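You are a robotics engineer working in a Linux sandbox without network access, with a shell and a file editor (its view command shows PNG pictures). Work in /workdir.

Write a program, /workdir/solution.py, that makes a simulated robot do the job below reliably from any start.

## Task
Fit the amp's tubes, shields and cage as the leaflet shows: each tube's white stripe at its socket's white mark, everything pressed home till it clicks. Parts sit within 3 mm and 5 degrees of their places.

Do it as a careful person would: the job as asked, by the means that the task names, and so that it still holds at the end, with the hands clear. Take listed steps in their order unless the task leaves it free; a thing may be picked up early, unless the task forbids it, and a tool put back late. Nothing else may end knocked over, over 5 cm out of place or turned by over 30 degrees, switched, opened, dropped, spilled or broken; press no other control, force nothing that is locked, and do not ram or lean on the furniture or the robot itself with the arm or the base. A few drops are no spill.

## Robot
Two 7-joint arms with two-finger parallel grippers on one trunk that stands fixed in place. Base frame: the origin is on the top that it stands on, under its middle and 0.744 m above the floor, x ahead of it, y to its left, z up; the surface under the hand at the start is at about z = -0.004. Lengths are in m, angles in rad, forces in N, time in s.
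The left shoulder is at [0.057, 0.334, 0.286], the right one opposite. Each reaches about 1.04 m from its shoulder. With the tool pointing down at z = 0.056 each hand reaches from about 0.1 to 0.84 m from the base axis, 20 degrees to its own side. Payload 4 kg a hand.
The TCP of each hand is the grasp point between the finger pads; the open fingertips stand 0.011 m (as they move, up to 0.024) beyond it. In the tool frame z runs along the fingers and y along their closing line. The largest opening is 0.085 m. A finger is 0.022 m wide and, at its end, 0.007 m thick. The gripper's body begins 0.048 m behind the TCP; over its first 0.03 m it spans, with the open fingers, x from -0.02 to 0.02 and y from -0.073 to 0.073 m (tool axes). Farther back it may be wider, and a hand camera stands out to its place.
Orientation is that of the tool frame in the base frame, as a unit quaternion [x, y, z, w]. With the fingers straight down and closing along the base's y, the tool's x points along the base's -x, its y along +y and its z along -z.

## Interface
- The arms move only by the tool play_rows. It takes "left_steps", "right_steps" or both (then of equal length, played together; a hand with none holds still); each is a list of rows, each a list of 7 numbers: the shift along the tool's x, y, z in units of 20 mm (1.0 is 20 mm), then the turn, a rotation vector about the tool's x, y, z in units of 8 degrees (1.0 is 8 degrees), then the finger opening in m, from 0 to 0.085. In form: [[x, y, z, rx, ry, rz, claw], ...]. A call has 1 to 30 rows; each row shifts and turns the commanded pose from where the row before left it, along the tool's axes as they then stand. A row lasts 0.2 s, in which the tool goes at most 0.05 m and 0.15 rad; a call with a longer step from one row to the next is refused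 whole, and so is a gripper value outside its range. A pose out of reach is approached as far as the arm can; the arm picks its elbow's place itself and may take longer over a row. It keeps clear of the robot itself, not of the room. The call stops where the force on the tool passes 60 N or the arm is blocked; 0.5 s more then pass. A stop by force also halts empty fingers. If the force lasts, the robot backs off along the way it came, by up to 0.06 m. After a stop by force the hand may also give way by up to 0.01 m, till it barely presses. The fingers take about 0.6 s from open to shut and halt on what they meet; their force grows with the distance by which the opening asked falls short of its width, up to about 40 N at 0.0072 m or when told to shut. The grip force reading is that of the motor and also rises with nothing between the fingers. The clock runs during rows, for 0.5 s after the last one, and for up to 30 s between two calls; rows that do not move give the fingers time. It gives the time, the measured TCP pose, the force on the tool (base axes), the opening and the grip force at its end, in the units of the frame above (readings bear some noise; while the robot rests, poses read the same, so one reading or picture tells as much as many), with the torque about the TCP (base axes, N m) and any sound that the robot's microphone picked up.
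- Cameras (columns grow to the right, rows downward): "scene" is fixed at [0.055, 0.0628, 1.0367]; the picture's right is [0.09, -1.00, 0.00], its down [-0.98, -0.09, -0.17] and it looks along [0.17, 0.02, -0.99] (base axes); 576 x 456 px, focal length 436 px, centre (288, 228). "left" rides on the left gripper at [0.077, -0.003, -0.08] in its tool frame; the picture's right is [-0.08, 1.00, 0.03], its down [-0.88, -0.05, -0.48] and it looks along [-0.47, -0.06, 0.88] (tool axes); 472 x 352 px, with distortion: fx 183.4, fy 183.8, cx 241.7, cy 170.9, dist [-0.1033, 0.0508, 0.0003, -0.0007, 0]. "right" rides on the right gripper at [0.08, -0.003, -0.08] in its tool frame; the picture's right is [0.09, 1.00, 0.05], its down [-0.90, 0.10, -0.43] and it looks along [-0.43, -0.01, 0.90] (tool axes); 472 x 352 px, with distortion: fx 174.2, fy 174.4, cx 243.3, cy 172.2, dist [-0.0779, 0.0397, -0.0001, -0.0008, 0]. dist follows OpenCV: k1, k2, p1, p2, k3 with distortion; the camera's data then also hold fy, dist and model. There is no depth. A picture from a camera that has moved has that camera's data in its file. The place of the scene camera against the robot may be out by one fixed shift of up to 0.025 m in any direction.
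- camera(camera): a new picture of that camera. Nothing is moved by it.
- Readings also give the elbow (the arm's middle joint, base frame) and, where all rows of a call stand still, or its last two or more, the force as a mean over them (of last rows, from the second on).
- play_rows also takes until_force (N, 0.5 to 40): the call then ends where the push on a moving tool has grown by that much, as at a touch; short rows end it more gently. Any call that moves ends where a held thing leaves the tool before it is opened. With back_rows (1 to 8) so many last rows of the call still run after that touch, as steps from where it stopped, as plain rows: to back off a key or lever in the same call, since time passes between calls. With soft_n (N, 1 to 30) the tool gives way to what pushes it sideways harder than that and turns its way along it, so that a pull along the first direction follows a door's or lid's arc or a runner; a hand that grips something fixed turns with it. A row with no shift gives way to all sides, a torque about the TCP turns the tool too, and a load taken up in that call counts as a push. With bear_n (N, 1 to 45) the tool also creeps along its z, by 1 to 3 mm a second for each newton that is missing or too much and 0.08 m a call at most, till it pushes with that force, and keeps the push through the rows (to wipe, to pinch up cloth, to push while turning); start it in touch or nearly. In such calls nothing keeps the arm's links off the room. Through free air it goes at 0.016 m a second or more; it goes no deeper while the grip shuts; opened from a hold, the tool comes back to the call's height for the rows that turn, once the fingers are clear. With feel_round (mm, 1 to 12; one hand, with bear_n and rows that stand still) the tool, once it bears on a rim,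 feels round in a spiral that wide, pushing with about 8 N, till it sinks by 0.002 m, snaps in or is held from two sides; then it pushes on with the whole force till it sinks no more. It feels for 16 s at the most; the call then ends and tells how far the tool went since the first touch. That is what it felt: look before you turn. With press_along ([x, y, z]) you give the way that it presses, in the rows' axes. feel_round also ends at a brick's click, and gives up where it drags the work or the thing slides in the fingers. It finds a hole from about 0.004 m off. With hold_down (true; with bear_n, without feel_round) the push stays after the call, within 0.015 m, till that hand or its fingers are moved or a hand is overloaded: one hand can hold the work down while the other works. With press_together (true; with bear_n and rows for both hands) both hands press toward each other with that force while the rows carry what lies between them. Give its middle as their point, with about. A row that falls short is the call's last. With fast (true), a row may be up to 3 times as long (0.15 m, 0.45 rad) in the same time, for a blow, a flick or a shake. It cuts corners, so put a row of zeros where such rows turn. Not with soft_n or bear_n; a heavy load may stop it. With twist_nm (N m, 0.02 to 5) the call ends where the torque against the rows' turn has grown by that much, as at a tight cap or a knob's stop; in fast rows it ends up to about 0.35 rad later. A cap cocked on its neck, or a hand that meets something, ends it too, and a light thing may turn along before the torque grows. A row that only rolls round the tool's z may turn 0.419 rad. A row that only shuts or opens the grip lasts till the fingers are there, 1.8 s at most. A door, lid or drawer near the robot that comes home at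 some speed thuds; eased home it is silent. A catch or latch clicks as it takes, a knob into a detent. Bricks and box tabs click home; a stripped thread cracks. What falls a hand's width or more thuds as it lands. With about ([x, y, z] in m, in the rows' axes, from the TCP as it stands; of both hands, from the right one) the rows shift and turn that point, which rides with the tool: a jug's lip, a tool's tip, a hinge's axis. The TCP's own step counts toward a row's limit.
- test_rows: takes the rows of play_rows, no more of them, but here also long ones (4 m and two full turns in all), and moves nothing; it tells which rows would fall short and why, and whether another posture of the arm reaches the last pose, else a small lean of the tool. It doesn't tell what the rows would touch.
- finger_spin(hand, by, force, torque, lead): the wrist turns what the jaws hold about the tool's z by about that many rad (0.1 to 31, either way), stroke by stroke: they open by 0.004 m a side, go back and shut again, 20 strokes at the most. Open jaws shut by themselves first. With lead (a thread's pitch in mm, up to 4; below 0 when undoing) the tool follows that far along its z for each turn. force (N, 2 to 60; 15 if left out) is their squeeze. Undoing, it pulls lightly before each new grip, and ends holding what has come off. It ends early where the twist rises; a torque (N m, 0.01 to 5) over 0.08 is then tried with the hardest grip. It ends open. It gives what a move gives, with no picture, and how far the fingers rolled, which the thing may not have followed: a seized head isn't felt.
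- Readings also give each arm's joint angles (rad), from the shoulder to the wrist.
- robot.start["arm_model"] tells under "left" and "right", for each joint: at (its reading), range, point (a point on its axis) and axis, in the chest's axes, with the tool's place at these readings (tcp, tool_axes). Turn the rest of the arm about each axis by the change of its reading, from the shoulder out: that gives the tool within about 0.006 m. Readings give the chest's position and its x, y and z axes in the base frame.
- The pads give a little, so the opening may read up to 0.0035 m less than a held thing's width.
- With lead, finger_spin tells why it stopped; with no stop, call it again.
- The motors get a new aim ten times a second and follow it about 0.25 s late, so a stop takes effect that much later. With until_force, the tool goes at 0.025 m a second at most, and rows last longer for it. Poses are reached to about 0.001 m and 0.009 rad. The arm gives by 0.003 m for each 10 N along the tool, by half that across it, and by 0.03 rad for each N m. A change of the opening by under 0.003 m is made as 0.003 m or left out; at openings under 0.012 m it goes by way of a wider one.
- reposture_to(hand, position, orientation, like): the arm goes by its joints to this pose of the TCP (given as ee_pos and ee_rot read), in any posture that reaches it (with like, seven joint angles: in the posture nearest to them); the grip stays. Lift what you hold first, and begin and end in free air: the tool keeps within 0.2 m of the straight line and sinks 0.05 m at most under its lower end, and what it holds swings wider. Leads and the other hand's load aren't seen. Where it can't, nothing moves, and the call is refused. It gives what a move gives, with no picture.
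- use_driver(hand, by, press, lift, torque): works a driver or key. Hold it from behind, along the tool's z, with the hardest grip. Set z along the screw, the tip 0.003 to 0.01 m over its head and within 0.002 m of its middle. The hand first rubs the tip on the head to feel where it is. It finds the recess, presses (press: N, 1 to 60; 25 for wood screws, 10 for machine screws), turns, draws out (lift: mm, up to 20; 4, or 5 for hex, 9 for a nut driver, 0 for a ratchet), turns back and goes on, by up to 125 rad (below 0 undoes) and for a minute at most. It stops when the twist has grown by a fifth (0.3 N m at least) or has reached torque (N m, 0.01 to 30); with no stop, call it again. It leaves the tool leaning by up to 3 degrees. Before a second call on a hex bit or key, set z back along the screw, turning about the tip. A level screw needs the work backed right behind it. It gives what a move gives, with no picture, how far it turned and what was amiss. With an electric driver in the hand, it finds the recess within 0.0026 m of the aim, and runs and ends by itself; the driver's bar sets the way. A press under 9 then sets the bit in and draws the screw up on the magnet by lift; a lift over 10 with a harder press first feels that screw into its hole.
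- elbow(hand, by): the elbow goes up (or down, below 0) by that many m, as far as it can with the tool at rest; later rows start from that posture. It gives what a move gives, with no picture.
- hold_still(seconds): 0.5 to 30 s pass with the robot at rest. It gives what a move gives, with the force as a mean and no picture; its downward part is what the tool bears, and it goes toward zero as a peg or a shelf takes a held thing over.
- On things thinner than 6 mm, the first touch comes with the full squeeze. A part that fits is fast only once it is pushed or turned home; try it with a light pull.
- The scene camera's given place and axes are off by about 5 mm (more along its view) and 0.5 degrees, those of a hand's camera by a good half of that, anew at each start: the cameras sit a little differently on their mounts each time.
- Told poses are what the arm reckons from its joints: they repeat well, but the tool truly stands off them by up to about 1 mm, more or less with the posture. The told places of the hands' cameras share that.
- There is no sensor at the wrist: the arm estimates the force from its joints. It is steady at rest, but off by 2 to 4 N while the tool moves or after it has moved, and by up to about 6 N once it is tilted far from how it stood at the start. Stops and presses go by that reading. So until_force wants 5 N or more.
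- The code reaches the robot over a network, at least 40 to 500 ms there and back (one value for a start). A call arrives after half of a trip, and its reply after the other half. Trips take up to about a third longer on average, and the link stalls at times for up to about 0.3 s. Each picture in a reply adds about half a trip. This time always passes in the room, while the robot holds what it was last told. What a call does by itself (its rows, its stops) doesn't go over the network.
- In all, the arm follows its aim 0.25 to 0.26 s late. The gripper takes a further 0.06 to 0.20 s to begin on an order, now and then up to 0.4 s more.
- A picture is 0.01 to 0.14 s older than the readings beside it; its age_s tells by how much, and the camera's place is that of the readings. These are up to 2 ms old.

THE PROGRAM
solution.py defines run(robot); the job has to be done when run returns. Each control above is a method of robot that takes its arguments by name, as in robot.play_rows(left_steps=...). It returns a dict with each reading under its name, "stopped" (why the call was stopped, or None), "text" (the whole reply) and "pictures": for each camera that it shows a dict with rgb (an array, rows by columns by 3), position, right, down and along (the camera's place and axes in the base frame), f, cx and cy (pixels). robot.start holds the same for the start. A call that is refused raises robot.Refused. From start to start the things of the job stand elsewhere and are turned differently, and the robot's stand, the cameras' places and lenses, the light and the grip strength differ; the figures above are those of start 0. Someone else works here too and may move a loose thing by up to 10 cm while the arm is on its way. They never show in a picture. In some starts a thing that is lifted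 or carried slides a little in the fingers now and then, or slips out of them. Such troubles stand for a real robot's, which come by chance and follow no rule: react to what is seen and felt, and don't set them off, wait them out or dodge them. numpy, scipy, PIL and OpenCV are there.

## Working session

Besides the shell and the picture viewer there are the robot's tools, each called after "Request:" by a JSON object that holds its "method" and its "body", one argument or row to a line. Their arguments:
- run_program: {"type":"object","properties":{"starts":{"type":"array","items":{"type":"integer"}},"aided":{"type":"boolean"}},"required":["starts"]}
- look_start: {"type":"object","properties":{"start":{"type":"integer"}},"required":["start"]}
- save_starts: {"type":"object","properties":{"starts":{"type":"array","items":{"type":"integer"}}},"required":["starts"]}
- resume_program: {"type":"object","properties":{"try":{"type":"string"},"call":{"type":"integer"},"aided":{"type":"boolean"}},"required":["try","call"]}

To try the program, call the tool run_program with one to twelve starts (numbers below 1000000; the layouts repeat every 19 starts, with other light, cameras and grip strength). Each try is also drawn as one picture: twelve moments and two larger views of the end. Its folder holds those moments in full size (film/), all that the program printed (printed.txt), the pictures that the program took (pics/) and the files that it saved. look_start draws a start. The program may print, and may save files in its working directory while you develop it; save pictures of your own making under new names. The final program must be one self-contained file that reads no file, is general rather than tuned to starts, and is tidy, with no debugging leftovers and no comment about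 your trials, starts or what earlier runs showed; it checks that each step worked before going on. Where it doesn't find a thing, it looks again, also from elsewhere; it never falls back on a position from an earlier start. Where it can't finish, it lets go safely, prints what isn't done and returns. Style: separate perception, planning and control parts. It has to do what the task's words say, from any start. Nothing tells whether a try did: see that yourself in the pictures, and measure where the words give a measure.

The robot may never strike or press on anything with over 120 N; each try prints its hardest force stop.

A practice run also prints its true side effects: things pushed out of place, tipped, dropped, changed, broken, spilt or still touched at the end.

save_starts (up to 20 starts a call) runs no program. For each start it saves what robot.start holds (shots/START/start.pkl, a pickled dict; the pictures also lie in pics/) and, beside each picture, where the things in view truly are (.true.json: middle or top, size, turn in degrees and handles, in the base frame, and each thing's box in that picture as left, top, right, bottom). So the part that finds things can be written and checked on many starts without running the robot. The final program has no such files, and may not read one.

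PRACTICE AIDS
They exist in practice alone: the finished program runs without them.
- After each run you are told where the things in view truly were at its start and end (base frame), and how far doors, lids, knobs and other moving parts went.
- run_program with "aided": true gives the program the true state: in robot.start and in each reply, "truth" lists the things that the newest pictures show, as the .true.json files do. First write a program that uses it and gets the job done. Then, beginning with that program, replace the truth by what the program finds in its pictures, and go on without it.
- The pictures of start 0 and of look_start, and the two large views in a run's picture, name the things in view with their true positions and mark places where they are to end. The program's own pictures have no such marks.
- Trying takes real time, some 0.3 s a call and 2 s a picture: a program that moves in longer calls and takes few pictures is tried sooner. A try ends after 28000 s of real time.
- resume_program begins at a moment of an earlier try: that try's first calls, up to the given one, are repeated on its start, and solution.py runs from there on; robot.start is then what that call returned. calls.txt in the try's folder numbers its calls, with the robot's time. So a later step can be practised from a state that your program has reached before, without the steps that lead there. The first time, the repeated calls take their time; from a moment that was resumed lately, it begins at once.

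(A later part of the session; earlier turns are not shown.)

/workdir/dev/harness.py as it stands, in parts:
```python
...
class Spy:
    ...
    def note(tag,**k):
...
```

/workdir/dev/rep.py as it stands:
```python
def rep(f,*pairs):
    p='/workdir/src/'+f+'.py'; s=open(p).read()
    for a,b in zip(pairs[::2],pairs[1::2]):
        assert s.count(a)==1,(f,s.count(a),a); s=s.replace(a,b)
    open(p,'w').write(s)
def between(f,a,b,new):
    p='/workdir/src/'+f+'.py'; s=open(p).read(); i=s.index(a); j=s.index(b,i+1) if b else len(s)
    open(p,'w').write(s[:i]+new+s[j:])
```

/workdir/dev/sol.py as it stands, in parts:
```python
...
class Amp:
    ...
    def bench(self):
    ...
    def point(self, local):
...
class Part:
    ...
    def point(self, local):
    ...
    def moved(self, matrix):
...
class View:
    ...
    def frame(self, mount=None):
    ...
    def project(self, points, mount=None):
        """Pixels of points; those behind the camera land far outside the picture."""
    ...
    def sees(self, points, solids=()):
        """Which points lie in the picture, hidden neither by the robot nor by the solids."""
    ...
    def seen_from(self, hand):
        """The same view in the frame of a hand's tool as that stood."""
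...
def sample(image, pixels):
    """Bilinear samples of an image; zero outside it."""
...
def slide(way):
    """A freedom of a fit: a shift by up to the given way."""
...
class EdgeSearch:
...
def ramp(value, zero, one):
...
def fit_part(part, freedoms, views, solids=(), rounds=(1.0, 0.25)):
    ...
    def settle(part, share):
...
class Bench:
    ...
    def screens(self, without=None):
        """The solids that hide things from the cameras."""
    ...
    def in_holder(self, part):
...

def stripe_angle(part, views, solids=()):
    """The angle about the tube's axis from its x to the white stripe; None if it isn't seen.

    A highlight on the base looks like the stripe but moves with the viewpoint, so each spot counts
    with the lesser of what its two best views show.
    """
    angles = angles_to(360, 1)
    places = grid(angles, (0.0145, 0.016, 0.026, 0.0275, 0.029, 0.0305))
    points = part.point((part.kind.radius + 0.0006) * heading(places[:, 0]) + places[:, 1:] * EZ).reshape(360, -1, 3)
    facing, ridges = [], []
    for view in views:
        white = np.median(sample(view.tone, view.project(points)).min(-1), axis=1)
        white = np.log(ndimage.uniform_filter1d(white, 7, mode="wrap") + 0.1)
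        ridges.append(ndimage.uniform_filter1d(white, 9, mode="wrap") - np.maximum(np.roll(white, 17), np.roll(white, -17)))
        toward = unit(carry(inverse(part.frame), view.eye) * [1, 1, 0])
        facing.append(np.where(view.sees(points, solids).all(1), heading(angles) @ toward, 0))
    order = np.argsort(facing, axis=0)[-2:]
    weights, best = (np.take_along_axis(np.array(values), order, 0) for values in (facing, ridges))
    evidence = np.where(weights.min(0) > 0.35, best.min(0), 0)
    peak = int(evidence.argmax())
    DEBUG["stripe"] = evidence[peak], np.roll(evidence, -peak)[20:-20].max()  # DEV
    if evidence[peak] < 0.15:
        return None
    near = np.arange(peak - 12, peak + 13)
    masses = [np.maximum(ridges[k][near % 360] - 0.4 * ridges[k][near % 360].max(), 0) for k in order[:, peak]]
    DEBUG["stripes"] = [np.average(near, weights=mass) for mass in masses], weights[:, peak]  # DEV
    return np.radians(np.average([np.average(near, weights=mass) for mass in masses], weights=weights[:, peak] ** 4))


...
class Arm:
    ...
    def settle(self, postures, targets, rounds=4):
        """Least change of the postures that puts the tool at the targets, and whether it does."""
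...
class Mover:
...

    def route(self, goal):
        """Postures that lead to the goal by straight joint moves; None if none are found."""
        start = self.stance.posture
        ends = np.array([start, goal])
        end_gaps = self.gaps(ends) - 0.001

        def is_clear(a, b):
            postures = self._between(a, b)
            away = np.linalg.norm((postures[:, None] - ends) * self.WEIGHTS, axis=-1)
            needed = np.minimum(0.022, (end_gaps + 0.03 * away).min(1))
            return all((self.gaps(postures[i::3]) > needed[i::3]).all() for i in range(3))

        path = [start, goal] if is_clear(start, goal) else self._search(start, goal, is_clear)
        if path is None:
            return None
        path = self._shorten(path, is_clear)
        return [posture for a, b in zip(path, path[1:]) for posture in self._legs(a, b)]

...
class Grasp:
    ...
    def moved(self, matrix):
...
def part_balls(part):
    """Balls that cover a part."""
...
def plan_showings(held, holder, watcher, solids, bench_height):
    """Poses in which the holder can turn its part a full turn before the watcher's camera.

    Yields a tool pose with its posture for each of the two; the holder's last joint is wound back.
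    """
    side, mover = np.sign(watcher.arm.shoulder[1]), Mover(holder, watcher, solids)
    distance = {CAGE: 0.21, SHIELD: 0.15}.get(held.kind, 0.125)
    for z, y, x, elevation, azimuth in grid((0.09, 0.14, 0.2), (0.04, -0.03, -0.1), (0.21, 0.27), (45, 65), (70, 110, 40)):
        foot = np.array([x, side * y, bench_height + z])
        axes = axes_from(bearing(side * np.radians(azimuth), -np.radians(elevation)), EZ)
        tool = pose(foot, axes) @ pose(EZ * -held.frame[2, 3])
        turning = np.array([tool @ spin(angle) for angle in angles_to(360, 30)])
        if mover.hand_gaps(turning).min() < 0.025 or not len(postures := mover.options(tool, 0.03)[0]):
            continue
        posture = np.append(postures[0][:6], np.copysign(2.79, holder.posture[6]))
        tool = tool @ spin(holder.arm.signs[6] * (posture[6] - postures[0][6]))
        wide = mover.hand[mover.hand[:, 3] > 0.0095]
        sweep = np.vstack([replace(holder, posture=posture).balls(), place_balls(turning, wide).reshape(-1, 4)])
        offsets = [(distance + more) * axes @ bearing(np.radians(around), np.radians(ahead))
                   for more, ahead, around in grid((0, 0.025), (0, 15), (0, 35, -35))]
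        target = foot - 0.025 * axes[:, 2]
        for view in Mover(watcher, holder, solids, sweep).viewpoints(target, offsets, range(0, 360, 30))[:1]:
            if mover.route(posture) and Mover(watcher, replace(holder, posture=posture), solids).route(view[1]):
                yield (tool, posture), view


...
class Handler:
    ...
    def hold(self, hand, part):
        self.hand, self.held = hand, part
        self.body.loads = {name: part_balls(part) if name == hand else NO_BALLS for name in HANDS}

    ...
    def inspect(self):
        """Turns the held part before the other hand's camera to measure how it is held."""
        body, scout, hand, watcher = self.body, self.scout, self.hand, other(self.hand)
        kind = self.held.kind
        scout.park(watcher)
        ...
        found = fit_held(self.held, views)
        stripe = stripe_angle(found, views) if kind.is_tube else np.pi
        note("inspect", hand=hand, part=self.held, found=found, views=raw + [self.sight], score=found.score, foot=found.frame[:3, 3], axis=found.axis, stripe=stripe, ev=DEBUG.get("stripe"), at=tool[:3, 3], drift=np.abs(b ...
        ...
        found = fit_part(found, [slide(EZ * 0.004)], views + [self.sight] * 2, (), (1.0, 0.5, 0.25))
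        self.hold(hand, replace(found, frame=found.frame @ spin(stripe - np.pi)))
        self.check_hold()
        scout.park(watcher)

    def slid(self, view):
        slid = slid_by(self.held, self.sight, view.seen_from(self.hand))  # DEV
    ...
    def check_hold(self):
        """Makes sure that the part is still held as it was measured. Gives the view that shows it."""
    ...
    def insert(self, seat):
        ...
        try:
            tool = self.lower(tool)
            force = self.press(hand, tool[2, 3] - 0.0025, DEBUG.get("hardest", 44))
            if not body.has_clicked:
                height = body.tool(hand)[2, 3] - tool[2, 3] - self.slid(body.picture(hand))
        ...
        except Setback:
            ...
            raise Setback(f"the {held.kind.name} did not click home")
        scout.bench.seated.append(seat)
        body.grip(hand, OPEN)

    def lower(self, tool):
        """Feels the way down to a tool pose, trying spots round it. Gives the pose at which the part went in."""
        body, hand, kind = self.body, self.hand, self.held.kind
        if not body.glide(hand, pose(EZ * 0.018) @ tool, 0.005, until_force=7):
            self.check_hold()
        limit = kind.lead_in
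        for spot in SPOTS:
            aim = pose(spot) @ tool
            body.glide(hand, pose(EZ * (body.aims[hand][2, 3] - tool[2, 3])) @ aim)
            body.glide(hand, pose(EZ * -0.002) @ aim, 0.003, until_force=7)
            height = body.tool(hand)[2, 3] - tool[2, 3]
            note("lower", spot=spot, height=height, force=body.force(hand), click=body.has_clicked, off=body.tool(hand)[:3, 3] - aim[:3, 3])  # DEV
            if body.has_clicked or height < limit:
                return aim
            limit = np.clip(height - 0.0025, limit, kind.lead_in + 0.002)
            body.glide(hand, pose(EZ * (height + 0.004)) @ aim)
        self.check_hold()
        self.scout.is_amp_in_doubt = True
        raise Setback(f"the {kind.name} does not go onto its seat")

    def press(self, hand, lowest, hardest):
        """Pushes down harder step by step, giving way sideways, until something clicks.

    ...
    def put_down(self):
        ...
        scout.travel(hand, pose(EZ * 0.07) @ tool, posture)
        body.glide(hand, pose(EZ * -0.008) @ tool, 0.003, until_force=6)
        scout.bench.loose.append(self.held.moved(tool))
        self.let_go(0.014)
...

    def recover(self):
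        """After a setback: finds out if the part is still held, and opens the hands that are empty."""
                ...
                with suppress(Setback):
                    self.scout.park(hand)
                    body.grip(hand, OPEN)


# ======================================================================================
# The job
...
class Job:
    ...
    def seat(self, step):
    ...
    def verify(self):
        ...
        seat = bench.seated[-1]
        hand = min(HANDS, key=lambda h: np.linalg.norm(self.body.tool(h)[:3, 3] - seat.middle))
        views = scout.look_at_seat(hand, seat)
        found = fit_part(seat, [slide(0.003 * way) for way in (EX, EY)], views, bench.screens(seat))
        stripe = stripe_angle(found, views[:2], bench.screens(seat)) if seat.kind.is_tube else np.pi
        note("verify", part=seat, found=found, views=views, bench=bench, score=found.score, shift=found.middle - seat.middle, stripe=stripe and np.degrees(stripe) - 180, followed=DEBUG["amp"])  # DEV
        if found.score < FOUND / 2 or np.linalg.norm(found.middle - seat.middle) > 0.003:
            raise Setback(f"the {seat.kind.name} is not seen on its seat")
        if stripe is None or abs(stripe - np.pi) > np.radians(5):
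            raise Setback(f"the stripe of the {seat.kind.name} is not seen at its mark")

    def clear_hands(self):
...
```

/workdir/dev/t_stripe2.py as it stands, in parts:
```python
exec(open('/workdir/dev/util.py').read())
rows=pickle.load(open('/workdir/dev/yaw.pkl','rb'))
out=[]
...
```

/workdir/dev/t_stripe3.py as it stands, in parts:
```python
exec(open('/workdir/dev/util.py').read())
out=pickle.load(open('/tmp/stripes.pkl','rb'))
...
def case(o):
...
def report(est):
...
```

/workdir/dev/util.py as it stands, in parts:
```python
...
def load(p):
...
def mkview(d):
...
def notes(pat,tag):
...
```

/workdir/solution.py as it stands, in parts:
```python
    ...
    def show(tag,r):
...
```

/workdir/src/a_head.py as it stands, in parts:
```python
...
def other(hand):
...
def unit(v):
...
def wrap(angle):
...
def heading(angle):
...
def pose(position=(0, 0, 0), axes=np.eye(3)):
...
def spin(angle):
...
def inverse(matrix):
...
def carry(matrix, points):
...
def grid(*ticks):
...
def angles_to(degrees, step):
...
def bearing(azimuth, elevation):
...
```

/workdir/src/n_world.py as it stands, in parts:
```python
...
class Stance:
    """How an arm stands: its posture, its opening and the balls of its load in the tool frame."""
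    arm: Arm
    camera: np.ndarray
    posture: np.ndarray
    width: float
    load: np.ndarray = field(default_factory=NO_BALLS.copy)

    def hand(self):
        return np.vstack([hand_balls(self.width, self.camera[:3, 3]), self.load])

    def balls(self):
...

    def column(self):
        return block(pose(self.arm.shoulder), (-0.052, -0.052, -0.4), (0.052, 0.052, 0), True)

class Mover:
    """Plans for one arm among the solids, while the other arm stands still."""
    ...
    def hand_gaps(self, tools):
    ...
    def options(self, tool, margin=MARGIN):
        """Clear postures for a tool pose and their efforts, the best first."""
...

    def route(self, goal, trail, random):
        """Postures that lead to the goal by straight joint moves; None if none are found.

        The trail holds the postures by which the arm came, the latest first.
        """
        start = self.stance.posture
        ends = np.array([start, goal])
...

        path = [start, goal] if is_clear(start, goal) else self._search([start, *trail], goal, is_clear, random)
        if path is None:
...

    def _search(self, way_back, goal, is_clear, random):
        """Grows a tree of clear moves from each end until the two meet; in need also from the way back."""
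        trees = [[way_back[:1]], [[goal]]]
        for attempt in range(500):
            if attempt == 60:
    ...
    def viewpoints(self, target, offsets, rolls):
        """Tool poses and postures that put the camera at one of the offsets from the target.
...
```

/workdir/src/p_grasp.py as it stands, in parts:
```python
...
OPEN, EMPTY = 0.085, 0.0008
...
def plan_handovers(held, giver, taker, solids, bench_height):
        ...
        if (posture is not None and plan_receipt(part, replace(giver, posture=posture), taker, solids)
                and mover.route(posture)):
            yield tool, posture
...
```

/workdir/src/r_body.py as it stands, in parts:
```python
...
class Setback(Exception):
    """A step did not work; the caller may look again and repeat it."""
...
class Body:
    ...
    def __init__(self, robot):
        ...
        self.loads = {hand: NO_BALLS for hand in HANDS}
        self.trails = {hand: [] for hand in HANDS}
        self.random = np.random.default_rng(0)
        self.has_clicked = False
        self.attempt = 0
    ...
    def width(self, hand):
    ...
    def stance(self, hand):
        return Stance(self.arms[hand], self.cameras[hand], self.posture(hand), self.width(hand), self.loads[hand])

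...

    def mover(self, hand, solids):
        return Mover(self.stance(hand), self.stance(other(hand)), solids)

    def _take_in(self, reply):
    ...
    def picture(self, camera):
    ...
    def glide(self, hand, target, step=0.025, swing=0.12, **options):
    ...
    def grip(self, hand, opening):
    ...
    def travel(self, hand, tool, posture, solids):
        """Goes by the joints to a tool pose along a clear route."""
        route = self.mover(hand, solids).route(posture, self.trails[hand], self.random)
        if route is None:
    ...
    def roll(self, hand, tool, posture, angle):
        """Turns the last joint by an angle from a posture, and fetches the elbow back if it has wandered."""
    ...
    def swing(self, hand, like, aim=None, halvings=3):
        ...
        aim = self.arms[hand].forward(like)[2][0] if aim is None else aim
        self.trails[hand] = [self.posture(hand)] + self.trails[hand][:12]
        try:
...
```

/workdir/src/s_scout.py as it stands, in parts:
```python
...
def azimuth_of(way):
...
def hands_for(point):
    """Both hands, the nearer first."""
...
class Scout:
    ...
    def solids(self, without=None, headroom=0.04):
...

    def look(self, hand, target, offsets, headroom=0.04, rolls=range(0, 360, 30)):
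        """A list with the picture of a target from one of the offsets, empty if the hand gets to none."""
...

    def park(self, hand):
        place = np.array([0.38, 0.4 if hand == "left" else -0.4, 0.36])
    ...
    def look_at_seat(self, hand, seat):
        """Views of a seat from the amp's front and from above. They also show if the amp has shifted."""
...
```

View /workdir/v/a.png

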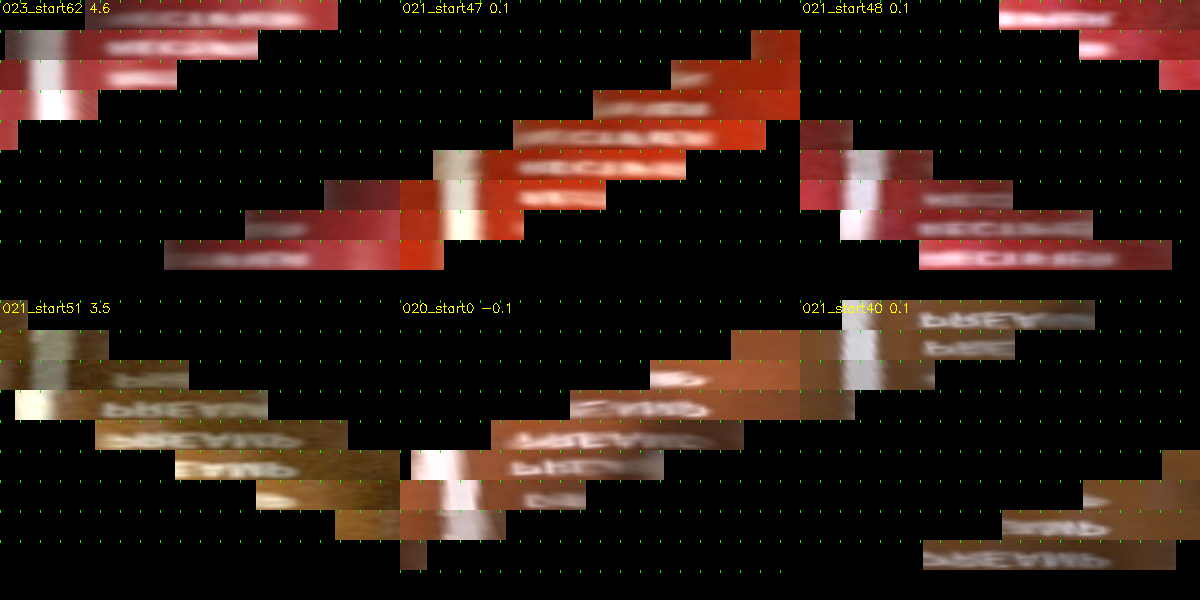

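```bash
cd /workdir && cat > /tmp/e.py <<'E'
exec(open('/workdir/dev/rep.py').read())
between('g_held','def stripe_angle',None,'''def centred(tube, view):
    """The tube, shifted across a view so that it lies midway between the flanks of its base."""
    across = unit(np.cross(EZ, carry(inverse(tube.frame), view.eye)))
    shifts = np.arange(-30, 31) * 0.0001
    flanks = []
    for side in (-1, 1):
        places = grid(np.linspace(PINS + 0.0025, BASE_TOP - 0.0025, 9), side * tube.kind.radius + shifts)
        tone = sample(view.tone, view.project(tube.point(places @ [EZ, across]))).reshape(9, -1, 3)
        rise = np.median(np.linalg.norm(ndimage.gaussian_filter1d(tone, 3, axis=1, order=1), axis=-1), axis=0)
        peak = np.argmax(rise * np.exp(-0.5 * (shifts / 0.0018) ** 2))
        mass = (np.maximum(rise - 0.4 * rise[peak], 0) + 1e-9) * (np.abs(shifts - shifts[peak]) < 0.0012)
        flanks.append(np.average(shifts, weights=mass))
    DEBUG["flanks"] = flanks  # DEV
    trust = 1 / (1 + ((flanks[1] - flanks[0]) / 0.0016) ** 4)
    return replace(tube, frame=tube.frame @ pose(tube.scale * trust * np.mean(flanks) * across))


def stripe_angle(tube, views, solids=(), within=np.pi):
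    """The angle about the tube's axis from its -x to the white stripe; None if it isn't seen within reach.

    A highlight on the base looks like the stripe but moves with the viewpoint, so each spot counts
    with the lesser of what its two best views show.
    """
    angles = angles_to(360, 1) - np.pi
    places = grid(angles, (0.0145, 0.016, 0.026, 0.0275, 0.029, 0.0305))
    local = ((tube.kind.radius + 0.0006) * -heading(places[:, 0]) + places[:, 1:] * EZ).reshape(360, -1, 3)
    facing, ridges = [], []
    for view in views:
        points = centred(tube, view).point(local)
        white = np.median(sample(view.tone, view.project(points)).min(-1), axis=1)
        white = np.log(ndimage.uniform_filter1d(white, 7, mode="wrap") + 0.1)
        beside = np.maximum(np.roll(white, 17), np.roll(white, -17))
        ridges.append(ndimage.uniform_filter1d(white, 9, mode="wrap") - beside)
        toward = unit(carry(inverse(tube.frame), view.eye) * [1, 1, 0])
        facing.append(np.where(view.sees(points, solids).all(1), -heading(angles) @ toward, 0))
    order = np.argsort(facing, axis=0)[-2:]
    weights, best = (np.take_along_axis(np.array(values), order, 0) for values in (facing, ridges))
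    evidence = np.where((weights.min(0) > 0.35) & (np.abs(angles) <= within), best.min(0), 0)
    peak = int(evidence.argmax())
    DEBUG["stripe"] = evidence[peak], np.roll(evidence, -peak)[20:-20].max()  # DEV
    if evidence[peak] < 0.15:
        return None
    near = np.arange(peak - 12, peak + 13)
    masses = [np.maximum(ridges[k][near % 360] - 0.4 * ridges[k][near % 360].max(), 0) for k in order[:, peak]]
    middles = [np.radians(np.average(near, weights=mass)) - np.pi for mass in masses]
    DEBUG["stripes"] = middles, weights[:, peak]  # DEV
    return np.average(middles, weights=weights[:, peak] ** 6)
''')
E
python3 /tmp/e.py
cat > /tmp/t.py <<'E'
exec(open('/workdir/dev/t_stripe3.py').read())
e0=np.degrees([wrap(o['true']-o['old']) for o in out]); out=[o for o,x in zip(out,e0) if abs(x)<3.3]
est=[];one=[]
for o in out:
    p,vs=case(o); est.append(stripe_angle(p,vs)+np.pi)
    q=replace(p,frame=p.frame@spin(o['true']-np.pi))
    for v in vs:
        s=stripe_angle(q,[v],within=.3)
        if s is not None: one.append((np.degrees(s),np.degrees(np.arccos(DEBUG['stripes'][1][0])),np.diff(DEBUG['flanks'])[0]*1e3))
report(est); one=np.array(one)
for a in range(0,70,10):
    m=(one[:,1]>a)&(one[:,1]<=a+10); print(a,m.sum(),one[m,0].std().round(2),np.abs(one[m,0]).max().round(1))
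print(np.percentile(one[:,2],[1,5,25,50,75,95,99]))
rows=pickle.load(open('/workdir/dev/yaw.pkl','rb')); E=[]
for run,ins,ver,hand,name,r in rows:
    d=pickle.load(open(ver,'rb')); vs=[mkview(v.__dict__) for v in d['views'][:2]]
    s=stripe_angle(d['found'],vs,d['bench'].screens(d['part']),.4); E.append(np.nan if s is None else np.degrees(s)-r[2])
print('verify',np.nanmean(E),np.nanstd(E),np.sort(np.abs(E))[-5:])
E
python3 /tmp/t.py
```

```text
[('020_start12', 'power tube'), ('020_start7', 'power tube')]
all 0.07 1.36 [2.6 2.7 2.7 3.5 4.6] runs [('020', 1.37, -0.02), ('021', 1.25, -0.09), ('023', 1.47, -0.2)] hands [0.59, -0.21] kinds [1.34, 0.99, 1.59]
2.0174004314116325Traceback (most recent call last):
  File "/tmp/t.py", line 5, in <module>
    p,vs=case(o); est.append(stripe_angle(p,vs)+np.pi)
                             ~~~~~~~~~~~~~~~~~~^~~~~~
TypeError: unsupported operand type(s) for +: 'NoneType' and 'float'
```

```bash
cd /workdir && sed -i 's/est.append(stripe_angle(p,vs)+np.pi)/s=stripe_angle(p,vs); s is None and print(o["run"],len(vs),DEBUG["stripe"]); est.append(o["true"] if s is None else s+np.pi)/' /tmp/t.py && python3 /tmp/t.py
```

```text
[('020_start12', 'power tube'), ('020_start7', 'power tube')]
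all 0.07 1.36 [2.6 2.7 2.7 3.5 4.6] runs [('020', 1.37, -0.02), ('021', 1.25, -0.09), ('023', 1.47, -0.2)] hands [0.59, -0.21] kinds [1.34, 0.99, 1.59]
2.0174004314116325
020_start4 10 (np.float32(0.017785788), np.float32(0.00088357925))
all -0.01 0.75 [1.8 1.9 1.9 1.9 2.2] runs [('020', 0.72, -0.09), ('021', 0.77, -0.16), ('023', 0.72, -0.1)] hands [0.07, -0.06] kinds [0.69, 0.76, 0.75]
0 43 0.71 2.9
10 62 0.85 2.9
20 59 1.26 3.3
30 41 1.68 5.8
40 32 3.96 10.7
50 48 6.61 9.6
60 31 5.1 10.0
[-2.1576 -1.3291  0.2499  0.6669  1.0392  1.5668  1.7852]
verify 0.05874746096107727 0.5977152495971598 [1.1885 1.2921 1.3357 1.4519 2.2609]
```

```bash
cd /workdir && cat > /tmp/t.py <<'E'
exec(open('/workdir/dev/t_stripe3.py').read())
e0=np.degrees([wrap(o['true']-o['old']) for o in out]); out=[o for o,x in zip(out,e0) if abs(x)<3.3 and o['run'][:3]!='020']
src=open('/workdir/src/g_held.py').read().replace('side * tube.kind.radius + shifts','side * (tube.kind.radius + 0.0003) + shifts')
rows=[r for r in pickle.load(open('/workdir/dev/yaw.pkl','rb'))]
for rr in ('0.0006','0.001','0.0013'):
  exec(src.replace('radius + 0.0006','radius + '+rr))
  est=[];one=[];two=[]
  for o in out:
    p,vs=case(o); est.append(stripe_angle(p,vs)+np.pi)
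    q=replace(p,frame=p.frame@spin(o['true']-np.pi))
    for v in vs:
        s=stripe_angle(q,[v],within=.3); ey=-carry(inverse(q.frame),v.eye); az=np.degrees(np.arctan2(ey[1],ey[0]))
        if s is not None: one.append((np.degrees(s)*np.sign(az),abs(az)))
  for run,ins,ver,hand,name,r in rows:
    d=pickle.load(open(ver,'rb')); q=d['found']
    for v in [mkview(v.__dict__) for v in d['views'][:2]]:
        s=stripe_angle(q,[v],d['bench'].screens(d['part']),.3); ey=-carry(inverse(q.frame),v.eye); az=np.degrees(np.arctan2(ey[1],ey[0]))
        if s is not None: two.append(((np.degrees(s)-r[2])*np.sign(az),abs(az)))
  print(rr,np.degrees([wrap(o['true']-x) for o,x in zip(out,est)]).std())
  for x in (np.array(one),np.array(two)):
    print([(a,int(m.sum()),x[m,0].mean().round(1).item(),x[m,0].std().round(2).item(),np.abs(x[m,0]).max().round(1).item()) for a in range(0,48,8) if (m:=(x[:,1]>a)&(x[:,1]<=a+8)).any()])
E
python3 /tmp/t.py
```

```text
[('020_start12', 'power tube'), ('020_start7', 'power tube')]
all 0.07 1.36 [2.6 2.7 2.7 3.5 4.6] runs [('020', 1.37, -0.02), ('021', 1.25, -0.09), ('023', 1.47, -0.2)] hands [0.59, -0.21] kinds [1.34, 0.99, 1.59]
2.0174004314116325
0.0006 0.7827060246455597
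[(0, 29, -0.1, 0.83, 3.0), (8, 39, -0.2, 0.69, 1.8), (16, 41, -0.5, 0.95, 2.1), (24, 42, -0.8, 0.88, 2.6), (32, 30, -1.5, 1.79, 7.3), (40, 26, -3.6, 3.74, 8.3)]
[(0, 13, -0.1, 0.52, 1.3), (24, 201, -0.8, 1.14, 3.9), (32, 6, -0.4, 0.34, 0.8)]
0.001 0.7795049674685446
[(0, 29, -0.0, 0.81, 2.8), (8, 39, 0.1, 0.68, 1.9), (16, 41, 0.1, 0.97, 2.1), (24, 42, 0.2, 0.83, 1.6), (32, 30, -0.0, 1.71, 5.3), (40, 26, -1.2, 3.76, 7.1)]
[(0, 13, 0.1, 0.55, 1.2), (24, 201, 0.4, 1.12, 4.8), (32, 6, 0.9, 0.39, 1.4)]
0.0013 0.8055551052653636
[(0, 29, 0.1, 0.8, 2.7), (8, 39, 0.4, 0.68, 2.3), (16, 41, 0.6, 0.99, 2.6), (24, 42, 0.9, 0.8, 2.3), (32, 30, 1.1, 1.73, 4.0), (40, 26, 0.5, 3.7, 8.7)]
[(0, 13, 0.2, 0.57, 1.1), (24, 201, 1.3, 1.13, 5.7), (32, 6, 1.8, 0.47, 2.6)]
```

```bash
cd /workdir && sed -i 's/side \* tube.kind.radius + shifts/side * (tube.kind.radius + 0.0003) + shifts/; s/radius + 0.0006) \* -heading/radius + 0.001) * -heading/' src/g_held.py && cat > /tmp/t.py <<'E'
exec(open('/workdir/dev/util.py').read())
import time
res={}
for run in sorted(glob.glob('/workdir/runs/02[13]_*')):
  for n,d in notes(run.split('/')[-1],'hover'):
    if not d['part'].kind.is_tube: continue
    j=pickle.load(open(run+'/n/ck_0.pkl','rb')); b=j.body; h=d['hand']; w=other(h); j.scout.bench=d['bench']; solids=j.scout.solids()
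    T=d['views'][0].tools
    st={k:replace(b.stance(k),posture=b.mover(k,solids).options(T[k],-1)[0][0]) for k in HANDS}
    st[h]=replace(st[h],width=.028,load=part_balls(d['part']))
    low=st[h].arm.settle(st[h].posture,pose(EZ*-.09)@T[h])[0][0]
    sweep=np.vstack([replace(st[h],posture=q).balls() for q in np.linspace(st[h].posture,low,3)])
    for drop in (0,.036,.072):
        tube=d['part'].moved(pose(-EZ*drop)@T[h]); front=azimuth_of(-tube.frame[:3,0]); tg=tube.point(EZ*tube.kind.anchor)
        G=grid((.14,.17,.2),(0,12,-12,22,-22),(20,35))
        t0=time.time(); vp=Mover(st[w],st[h],solids,sweep).viewpoints(tg,[D*bearing(np.radians(front+a),np.radians(e)) for D,a,e in G],range(0,360,30))
        if vp:
            eye=(vp[0][0]@st[w].camera)[:3,3]-tg; k=(round(np.linalg.norm(eye),2).item(),abs(round(np.degrees(wrap(np.radians(azimuth_of(eye)-front))))))
        else: k=None
        res.setdefault(drop,[]).append(k)
from collections import Counter
for k,v in res.items(): print(k,Counter(v))
print(time.time()-t0)
E
python3 /tmp/t.py
```

```text
0 Counter({(0.14, 0): 50, (0.14, 12): 21, (0.14, 22): 13, (0.17, 0): 5, (0.17, 12): 5, (0.17, 22): 1})
0.036 Counter({(0.14, 0): 47, (0.14, 12): 26, (0.14, 22): 12, (0.17, 12): 7, (0.17, 0): 2, (0.17, 22): 1})
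0.072 Counter({(0.17, 0): 43, (0.17, 12): 22, (0.14, 22): 9, (0.14, 12): 9, (0.17, 22): 7, (0.14, 0): 4, (0.2, 0): 1})
0.06561565399169922
```

```bash
cd /workdir && cat > /tmp/e.py <<'E'
exec(open('/workdir/dev/rep.py').read())
rep('n_world','''    def route(self, goal, trail, random):
        """Postures that lead to the goal by straight joint moves; None if none are found.

        The trail holds the postures by which the arm came, the latest first.
        """
''','''    def route(self, goal):
        """Postures that lead to the goal by straight joint moves; None if none are found."""
''','self._search([start, *trail], goal, is_clear, random)','self._search(goal, is_clear)',
'def _search(self, way_back, goal, is_clear, random):','def _search(self, goal, is_clear):',
'''        trees = [[way_back[:1]], [[goal]]]
''','''        way_back, random = [self.stance.posture, *self.stance.trail], np.random.default_rng(self.stance.attempt)
        trees = [[way_back[:1]], [[goal]]]
''',
'''    """How an arm stands: its posture, its opening and the balls of its load in the tool frame."""
''','''    """How an arm stands: its posture, its opening and the balls of its load in the tool frame.

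    The trail holds the postures by which it came, the latest first.
    """
''','''NO_BALLS.copy)
''','''NO_BALLS.copy)
    trail: tuple = ()
    attempt: int = 0
''')
rep('r_body','''        self.trails = {hand: [] for hand in HANDS}
        self.random = np.random.default_rng(0)
''','''        self.trails = {hand: () for hand in HANDS}
''','.route(posture, self.trails[hand], self.random)','.route(posture)','[self.posture(hand)] + self.trails[hand][:12]','(self.posture(hand), *self.trails[hand][:12])',
'''self.width(hand), self.loads[hand])''','''self.width(hand), self.loads[hand],
                      self.trails[hand], self.attempt)''',
'''    def mover(self, hand, solids):
        return Mover(self.stance(hand), self.stance(other(hand)), solids)
''','''    def mover(self, hand, solids, partner_balls=None):
        return Mover(self.stance(hand), self.stance(other(hand)), solids, partner_balls)
''')
rep('n_world','''    def column(self):''','''    def sweep_to(self, tool):
        """The balls of the arm on a short way to a tool pose."""
        postures = np.linspace(self.posture, self.arm.settle(self.posture, tool)[0][0], 4)
        return np.vstack([replace(self, posture=posture).balls() for posture in postures])

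    def column(self):''')
between('s_scout','    def look(self','    def park','''    def aim_camera(self, hand, target, offsets, headroom=0.04, rolls=range(0, 360, 30), partner_balls=None):
        """Points a hand's camera at a target from one of the offsets. Tells if the hand got to any."""
        solids = self.solids(headroom=headroom)
        mover = self.body.mover(hand, solids, partner_balls)
        for tool, posture in mover.viewpoints(np.asarray(target, float), offsets, rolls)[:3]:
            with suppress(NoWay):
                self.body.travel(hand, tool, posture, solids)
                return True
        return False

    def look(self, hand, *aim):
        """A list with the picture from an aimed camera, empty if it can't be aimed so."""
        return [self.body.picture(hand)] if self.aim_camera(hand, *aim) else []

''')
rep('t_hands','stripe_angle(found, views) if kind.is_tube else np.pi','stripe_angle(found, views) if kind.is_tube else 0.0','spin(stripe - np.pi)','spin(stripe)',
'''            tool = self.lower(tool)
            force = self.press(hand, tool[2, 3] - 0.0025, DEBUG.get("hardest", 44))
''','''            if (tool := self.lower(self.line_up(tool))) is None:
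                self.check_hold()
                scout.is_amp_in_doubt = True
                raise Setback(f"the {held.kind.name} does not go onto its seat")
            force = self.press(hand, tool[2, 3] - 0.0025, 44)
''','''        scout.bench.seated.append(seat)
        body.grip(hand, OPEN)
''','''        scout.bench.seated.append(seat)

    def line_up(self, tool):
        """Brings the held part close over its seat, where the other hand's camera has a last look at a stripe.

        Gives the tool pose that seats it, turned by as much as the stripe is clearly off.
        """
        body, hand, held, watcher = self.body, self.hand, self.held, other(self.hand)
        near = pose(EZ * 0.018) @ tool
        part = held.moved(near)
        offsets = [distance * part.frame[:3, :3] @ bearing(*np.radians([180 + aside, elevation]))
                   for distance, aside, elevation in grid((0.15, 0.18), (0, 12, -12, 20, -20), (20, 35))]
        is_watched = held.kind.is_tube and self.scout.aim_camera(
            watcher, part.point(EZ * held.kind.anchor), offsets, partner_balls=body.stance(hand).sweep_to(tool))
        if body.glide(hand, near, 0.005, until_force=7):
            return tool
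        self.check_hold()
        if not is_watched:
            return tool
        views = [body.picture(watcher).seen_from(hand)]
        seen = fit_part(held, [slide(0.002 * way) for way in (EX, EY)], views)
        off = stripe_angle(seen, views, within=0.3) or 0.0
        note("lineup", part=held, found=seen, views=views, off=np.degrees(off), score=seen.score, ev=DEBUG["stripe"][0], flanks=np.round(DEBUG["flanks"], 4))  # DEV
        return tool @ held.frame @ spin(-off * ramp(abs(off), -0.02, 0.06)) @ inverse(held.frame)
''',
'''        """Feels the way down to a tool pose, trying spots round it. Gives the pose at which the part went in."""
        body, hand, kind = self.body, self.hand, self.held.kind
        if not body.glide(hand, pose(EZ * 0.018) @ tool, 0.005, until_force=7):
            self.check_hold()
''','''        """Feels the way down to a tool pose, trying spots round it. Gives the pose where the part went in, or None."""
        body, hand, kind = self.body, self.hand, self.held.kind
''',
'''        self.check_hold()
        self.scout.is_amp_in_doubt = True
        raise Setback(f"the {kind.name} does not go onto its seat")
''','''        return None
''',
'''        body.glide(hand, pose(EZ * -0.008) @ tool, 0.003, until_force=6)
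        scout.bench''','''        if not scout.bench.in_holder(self.held.moved(tool)):
            body.glide(hand, pose(EZ * -0.008) @ tool, 0.003, until_force=6)
        else:
            self.stand_in_holder(tool)
        scout.bench''',
'''    def recover(self):''','''    def stand_in_holder(self, tool):
        """Lowers the held tube until its pins are in the hole; on the hole's rim it would topple."""
        body, hand = self.body, self.hand
        above = body.aims[hand]
        if self.lower(pose(EZ * max(self.slid(body.picture(hand)), 0)) @ tool) is None:
            body.glide(hand, above, 0.01)
            raise Setback(f"the {self.held.kind.name} does not go into the holder")

    def recover(self):''')
rep('u_job','''        hand = min(HANDS, key=lambda h: np.linalg.norm(self.body.tool(h)[:3, 3] - seat.middle))
        views = scout.look_at_seat(hand, seat)
''','''        self.clear_hands()
        views = scout.look_at_seat(hands_for(seat.middle)[self.body.attempt % 2], seat)
''','if seat.kind.is_tube else np.pi','if seat.kind.is_tube else 0.0','stripe and np.degrees(stripe) - 180','stripe and np.degrees(stripe)','abs(stripe - np.pi)','abs(stripe)',
'''            self.scout.park(hand)

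''','''            self.scout.park(hand)
            if hand != self.handler.hand:
                self.body.grip(hand, OPEN)

''')
E
python3 /tmp/e.py; grep -h " roll " runs/023*/log.txt | grep -E "lev=0.0[123]" | cut -d' ' -f6- | head -8; grep -h " roll " runs/023*/log.txt | wc -l; sed -n 1,168p src/p_grasp.py
```

```text
roll  q=[-0.155  0.688 -0.853  2.405 -1.292  0.281 -2.218] drift=0.3817 lev=0.03118
roll  q=[-0.23   0.763 -0.991  2.402 -1.112  0.169 -1.705] drift=0.5197 lev=0.0371
roll  q=[-0.166  0.696 -0.873  2.405 -1.293  0.269 -0.126] drift=0.4017 lev=0.03033
roll  q=[-0.237  0.77  -1.002  2.402 -1.075  0.161  0.356] drift=0.5307 lev=0.03978
roll  q=[-0.182  0.709 -0.906  2.403 -1.243  0.239  1.915] drift=0.4347 lev=0.03109
roll  q=[ 0.307  0.377 -1.056  2.396  1.323  0.353  2.239] drift=0.3804 lev=0.03289
roll  q=[ 0.433  0.305 -0.867  2.398  1.196  0.251  1.669] drift=0.5694 lev=0.02629
roll  q=[ 0.312  0.372 -1.052  2.389  1.29   0.354  0.173] drift=0.3844 lev=0.03374
1186
# ======================================================================================
# Planning: grasps, handovers and seats
# ======================================================================================

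OPEN, EMPTY = 0.085, 0.0008
TOP_GRIP = 0.028
CAGE_WALL = 0.003


@dataclass
class Grasp:
    """A tool pose with the jaws' opening before they shut and the width that they should then hold."""
    tool: np.ndarray
    opening: float
    width: float
    cost: float = 0.0
    hand: str = None
    posture: np.ndarray = None

    @property
    def approach(self):
        return self.tool @ pose(EZ * -0.07)

    def moved(self, matrix):
        return replace(self, tool=matrix @ self.tool)


def is_top_hold(part):
    """Whether a part, given in the tool frame, is held by its top."""
    return part.axis[2] < -0.85


def jaws_at(tips, forward, closing, width):
    """Both tool poses that put the middle between the fingertips at a point."""
    tool = pose(tips - forward * fingertip(width), axes_from(forward, np.cross(closing, forward)))
    return tool, tool @ spin(np.pi)


def top_grasps(part, rolls):
    width = 2 * part.kind.top_radius * part.scale
    tips = carry(part.frame, EZ * (part.length - TOP_GRIP))
    for roll in [0.0] if part.kind is CAGE else rolls:
        for tool in jaws_at(tips, -part.axis, part.frame[:3, :3] @ heading(roll), width):
            for play, cost in ((0.022, 0), (0.01, 0.6)):
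                yield Grasp(tool, width + play, width, cost)


def side_grasps(part):
    """Grasps across a round part that leave its top free for the other hand."""
    down = axes_from(part.axis, -EZ)[:, 0]
    highest = part.length - TOP_GRIP - 0.016
    for height, roll, pitch, depth in grid((0.017, 0.0225, 0.029, 0.046), (0, 12, -12, 24, -24, 36, -36),
                                           (-30, -15, 0, 15, 30, 45, 60), (0.01, 0.007, 0.0045)):
        if height * part.scale > highest:
            continue
        width = 2 * part.scale * (part.kind.radius if height < 0.04 else part.kind.top_radius)
        across = turn(part.axis * np.radians(roll)) @ down
        forward = np.cos(np.radians(pitch)) * across + np.sin(np.radians(pitch)) * part.axis
        cost = abs(roll) / 30 + abs(pitch - 5) / 40 + 20 * abs(height - 0.0225) + 250 * (0.01 - depth)
        for tool in jaws_at(part.point(EZ * height) + depth * forward, forward, np.cross(across, part.axis), width):
            camera_in_way = 0.7 * (tool[:3, 0] @ part.axis > 0)
            for play, tight in ((0.018, 0), (0.009, 0.4), (0.004, 1.2)):
                yield Grasp(tool, width + play, width, cost + camera_in_way + tight)


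def wall_grasps(cage):
    """Pinches of a wall at the cage's open end, the inner finger passing under the next wall's edge."""
    half = cage.corners[1]
    for up, side in ((EX, EY), (-EX, EY), (EY, EX), (-EY, EX)):
        for sign, pitch in grid((-1, 1), np.radians((35, 45, 60, 90))):
            forward, under = np.sin(pitch) * EZ - np.cos(pitch) * up, -np.cos(pitch) * EZ - np.sin(pitch) * up
            corner = up * (half - CAGE_WALL) + sign * side * (half - CAGE_WALL / 2)
            tips = corner + 0.0145 * under + 0.029 * cage.scale * forward
            for tool in jaws_at(tips, forward, side, CAGE_WALL):
                cost = abs(pitch - 0.8) + 0.3 * (tool[:3, 0] @ under < 0)
                yield Grasp(cage.frame @ tool, 0.022, CAGE_WALL, cost)


def grasps_of(part):
    """The grasps of a loose part that come from above."""
    if part.is_standing:
        grasps = top_grasps(part, angles_to(180, 15))
    else:
        grasps = wall_grasps(part) if part.kind is CAGE else side_grasps(part)
    return [grasp for grasp in grasps if grasp.tool[2, 2] < -0.45]


def clear_grasps(grasps, solids, camera, motions=(), least=0.0008):
    """The grasps for which the hand has room, also through the motions; the best first."""
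    groups, clear = {}, []
    for grasp in grasps:
        groups.setdefault(grasp.opening, []).append(grasp)
    for opening, group in groups.items():
        tools, balls = np.array([grasp.tool for grasp in group]), hand_balls(opening, camera[:3, 3])
        stages = [tools @ pose(EZ * -back) for back in (-0.001, 0.015, 0.04, 0.07)] + [m @ tools for m in motions]
        gaps = np.full(len(tools), 0.01)
        for stage in stages:
            if (left := gaps > least).any():
                gaps[left] = np.minimum(gaps[left], gap_to_solids(place_balls(stage[left], balls), solids, 0.01))
        clear += [replace(grasp, cost=grasp.cost + 500 * max(0.0035 - gap, 0))
                  for grasp, gap in zip(group, gaps) if gap > least]
    return sorted(clear, key=lambda grasp: grasp.cost)


def reachable(mover, tools, tries=3):
    """The best posture for the first tool pose from which the arm can follow the others, and its effort."""
    postures, efforts = mover.options(tools[0])
    for posture, effort in list(zip(postures, efforts))[:tries]:
        if len(tools) == 1 or mover.follow(posture, tools[1:]) is not None:
            return posture, effort
    return None, np.inf


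def plan_grasp(grasps, stances, solids, motions=(), least=0.0008):
    """The best of the grasps that an arm can reach, lead through the motions and lift; or None.

    Earlier stances are preferred. The other arm is taken to be out of the way.
    """
    best, tried = None, set()
    for rank, (hand, stance) in enumerate(stances.items()):
        clear = clear_grasps(grasps, solids + [s.column() for s in stances.values()], stance.camera, motions, least)
        if not clear:
            break
        mover = Mover(stance, stances[other(hand)], solids, NO_BALLS)
        for grasp in clear:
            if best is not None and grasp.cost + 0.7 * rank > best.cost - 0.3:
                break
            key = (hand, *np.round(grasp.tool[:3, :3], 2).ravel(), *np.round(grasp.tool[:3, 3] / 0.04))
            if key not in tried:
                tried.add(key)
                path = [grasp.approach, grasp.tool] + [motion @ grasp.tool for motion in motions]
                posture, effort = reachable(mover, path + [pose(EZ * 0.07) @ path[-1]])
                cost = grasp.cost + 0.7 * rank + 0.1 * effort
                if posture is not None and (best is None or cost < best.cost):
                    best = replace(grasp, cost=cost, hand=hand, posture=posture)
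    return best


def part_balls(part):
    """Balls that cover a part."""
    if part.kind is CAGE:
        centres, radius = part.point(grid([0], np.linspace(-0.042, 0.042, 4), np.linspace(0.016, 0.09, 4))), 0.033
    else:
        centres, radius = part.point(grid([0], [0], np.linspace(0.01, part.kind.length - 0.01, 5))), part.radius + 0.002
    return np.column_stack([centres, np.full(len(centres), radius)])


def receiving_grasps(part, giver_tool):
    """Top grasps of a held part; jaws that cross the giver's straighten it and come first."""
    closing = part.frame[:3, :3].T @ giver_tool[:3, 1]
    grasps = top_grasps(part, np.arctan2(closing[1], closing[0]) + np.array([np.pi / 2, 0]))
    return [replace(grasp, cost=abs(grasp.tool[:3, 1] @ giver_tool[:3, 1])) for grasp in grasps if not grasp.cost]


def plan_receipt(part, giver, taker, solids):
    """How the taker gets at the top of the part that the giver holds as it stands, or None."""
    giver_tool = giver.arm.forward(giver.posture)[2][0]
    mover = Mover(replace(taker, width=2 * part.radius + 0.022), replace(giver, load=NO_BALLS), solids)
    found = []
    for grasp in receiving_grasps(part, giver_tool):
        if mover.hand_gaps(np.array([grasp.tool, grasp.approach])).min() > 0.002:
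            posture, effort = reachable(mover, [grasp.approach, grasp.tool], 2)
            if posture is not None:
                found.append(replace(grasp, cost=grasp.cost + 0.3 * effort, posture=posture))
    return min(found, key=lambda grasp: grasp.cost, default=None)


def plan_handovers(held, giver, taker, solids, bench_height):
```

```bash
cd /workdir && cat > /tmp/e.py <<'E'
exec(open('/workdir/dev/rep.py').read())
rep('t_hands','''        self.hand, self.held = hand, part
''','''        self.hand, self.held, self.sight = hand, part, self.sight if hand == self.hand else None
''','''        above = body.aims[hand]
        if self.lower(pose(EZ * max(self.slid(body.picture(hand)), 0)) @ tool) is None:
''','''        above, slid = body.aims[hand], self.slid(body.picture(hand)) if self.sight else 0.0
        if self.lower(pose(EZ * slid) @ tool) is None:
''')
rep('p_grasp','''        if mover.hand_gaps(turning).min() < 0.025 or not len(postures := mover.options(tool, 0.03)[0]):
''','''        postures = [posture for posture in mover.options(tool, 0.03)[0] if posture[5] > 0.6]
        if not postures or mover.hand_gaps(turning).min() < 0.025:
''')
E
python3 /tmp/e.py; cat > /tmp/t.py <<'E'
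exec(open('/workdir/dev/util.py').read())
import time
from collections import Counter
res=[];R2=[]
for run in sorted(glob.glob('/workdir/runs/023_*'))[::2]:
  seen=set()
  for n,d in notes(run.split('/')[-1],'hover'):
    j=pickle.load(open(run+'/n/ck_0.pkl','rb')); b=j.body; b.trails={h:() for h in HANDS}; h=d['hand']; w=other(h); j.scout.bench=d['bench']; solids=j.scout.solids()
    if len(d['bench'].seated) in seen: continue
    seen.add(len(d['bench'].seated))
    T=d['views'][0].tools
    st={k:replace(b.stance(k),posture=b.mover(k,solids).options(T[k],-1)[0][0]) for k in HANDS}
    st[h]=replace(st[h],width=2*d['part'].radius,load=part_balls(d['part']))
    t0=time.time(); s=next(plan_showings(d['part'],st[h],st[w],solids,d['bench'].amp.bench),None)
    print(n,d['part'].kind.name[:4],h[0],s and (s[0][1].round(1),carry(s[0][0],d['part'].frame[:3,3]).round(2)),round(time.time()-t0,1))
E
python3 /tmp/t.py | sed 's/array//g' | cut -c10-
```

```text
55/055 prea l (([-0.4,  1.4, -1.6,  2.4,  1.5,  0.7,  2.8]), ([ 0.21, -0.04,  0.08])) 0.1
55/089 prea r (([ 0.2,  0.7, -1.4,  2.4,  1.5,  0.7, -2.8]), ([0.21, 0.04, 0.08])) 0.1
55/123 powe r (([-0.4,  1.3, -1.7,  2.4,  1.4,  0.7, -2.8]), ([0.21, 0.04, 0.08])) 0.1
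55/170 rect r (([ 0.1,  0.6, -1.5,  2.4,  1.3,  0.7, -2.8]), ([0.21, 0.04, 0.08])) 0.2
55/198 shie l (([ 0.1,  0.6, -1.4,  2.4,  1.5,  0.7, -2.8]), ([ 0.21, -0.04,  0.08])) 0.1
55/228 shie l (([ 0.2,  0.7, -1.4,  2.4,  1.5,  0.7, -2.8]), ([ 0.21, -0.04,  0.08])) 0.1
55/254 cage l (([ 0.4,  0.2, -1.3,  2.2,  0.9,  0.8,  2.8]), ([ 0.21, -0.04,  0.13])) 0.2
57/026 prea l (([-0.4,  1.4, -1.6,  2.4,  1.5,  0.7, -2.8]), ([ 0.21, -0.04,  0.08])) 0.1
57/063 prea r (([ 0.5,  0.5,  0. ,  2.4, -1.5,  0.8,  2.8]), ([0.21, 0.04, 0.08])) 0.1
57/092 powe r (([ 0.4,  0.5,  0. ,  2.4, -1.4,  0.8, -2.8]), ([0.21, 0.04, 0.08])) 0.1
57/117 rect l (([-0.4,  1.3, -1.7,  2.4,  1.4,  0.7, -2.8]), ([ 0.21, -0.04,  0.09])) 0.1
57/143 shie l (([-0.4,  1.4, -1.6,  2.4,  1.5,  0.7, -2.8]), ([ 0.21, -0.04,  0.08])) 0.2
57/171 shie l (([ 0.2,  0.8, -1.6,  2.4,  1.5,  1. ,  2.8]), ([ 0.21, -0.04,  0.09])) 0.3
57/202 cage l (([-0.5,  1.2, -1.8,  2.3,  1.1,  0.7,  2.8]), ([ 0.21, -0.04,  0.14])) 0.2
61/028 prea r (([-0.4,  1.4, -1.6,  2.4,  1.5,  0.7,  2.8]), ([0.21, 0.04, 0.09])) 0.2
61/064 prea r (([ 0.2,  0.6, -1.4,  2.4,  1.5,  0.7, -2.8]), ([0.21, 0.04, 0.09])) 0.2
61/098 powe r (([ 0.1,  0.6, -1.5,  2.4,  1.4,  0.7, -2.8]), ([0.21, 0.04, 0.09])) 0.2
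61/123 rect l (([ 0.1,  0.8, -1.7,  2.4,  1.4,  1. , -2.8]), ([ 0.21, -0.04,  0.09])) 0.1
61/149 shie l (([ 0.1,  0.6, -1.5,  2.4,  1.4,  0.7, -2.8]), ([ 0.21, -0.04,  0.09])) 0.1
61/177 shie r (([ 0.1,  0.6, -1.5,  2.4,  1.4,  0.7,  2.8]), ([0.21, 0.04, 0.09])) 0.2
61/204 cage r (([-0.3,  0.4, -1.7,  2.3,  0.8,  0.6,  2.8]), ([0.21, 0.04, 0.14])) 0.2
66/032 prea l (([-0.4,  1.4, -1.6,  2.4,  1.5,  0.7, -2.8]), ([ 0.21, -0.04,  0.09])) 0.1
66/097 prea r (([ 0.1,  0.6, -1.4,  2.4,  1.5,  0.7, -2.8]), ([0.21, 0.04, 0.09])) 0.3
66/141 powe r (([ 0.4,  0.4,  0. ,  2.4, -1.3,  0.8, -2.8]), ([0.21, 0.04, 0.09])) 0.1
66/192 rect r (([ 0.4,  0.4,  0. ,  2.4, -1.3,  0.8, -2.8]), ([0.21, 0.04, 0.09])) 0.2
66/271 shie l (([ 0.5,  0.7, -1.4,  2.3,  1.4,  1.1, -2.8]), ([ 0.21, -0.04,  0.09])) 0.2
66/300 shie l (([ 0.1,  0.6, -1.5,  2.4,  1.4,  0.7, -2.8]), ([ 0.21, -0.04,  0.09])) 0.2
66/326 cage l (([-0.5,  1.2, -1.8,  2.3,  1.1,  0.7,  2.8]), ([ 0.21, -0.03,  0.13])) 0.2
68/134 prea l (([ 0.4,  0.5,  0. ,  2.4, -1.4,  0.8,  2.8]), ([ 0.21, -0.04,  0.09])) 0.1
68/168 prea r (([ 0.2,  0.6, -1.4,  2.4,  1.5,  0.7,  2.8]), ([0.21, 0.04, 0.09])) 0.1
68/211 powe r (([ 0.4,  0.4,  0. ,  2.4, -1.3,  0.8, -2.8]), ([0.21, 0.04, 0.08])) 0.1
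68/245 rect l (([ 0. ,  0.6, -1.6,  2.4,  1.3,  0.7, -2.8]), ([ 0.21, -0.04,  0.08])) 0.2
68/267 shie r (([ 0.1,  0.6, -1.5,  2.4,  1.4,  0.7, -2.8]), ([0.21, 0.04, 0.08])) 0.1
68/296 shie l (([ 0.2,  0.7, -1.4,  2.4,  1.5,  0.7,  2.8]), ([ 0.21, -0.04,  0.08])) 0.2
68/390 cage r (([-0.3,  0.4, -1.8,  2.3,  0.8,  0.6,  2.8]), ([0.21, 0.04, 0.14])) 0.2
```

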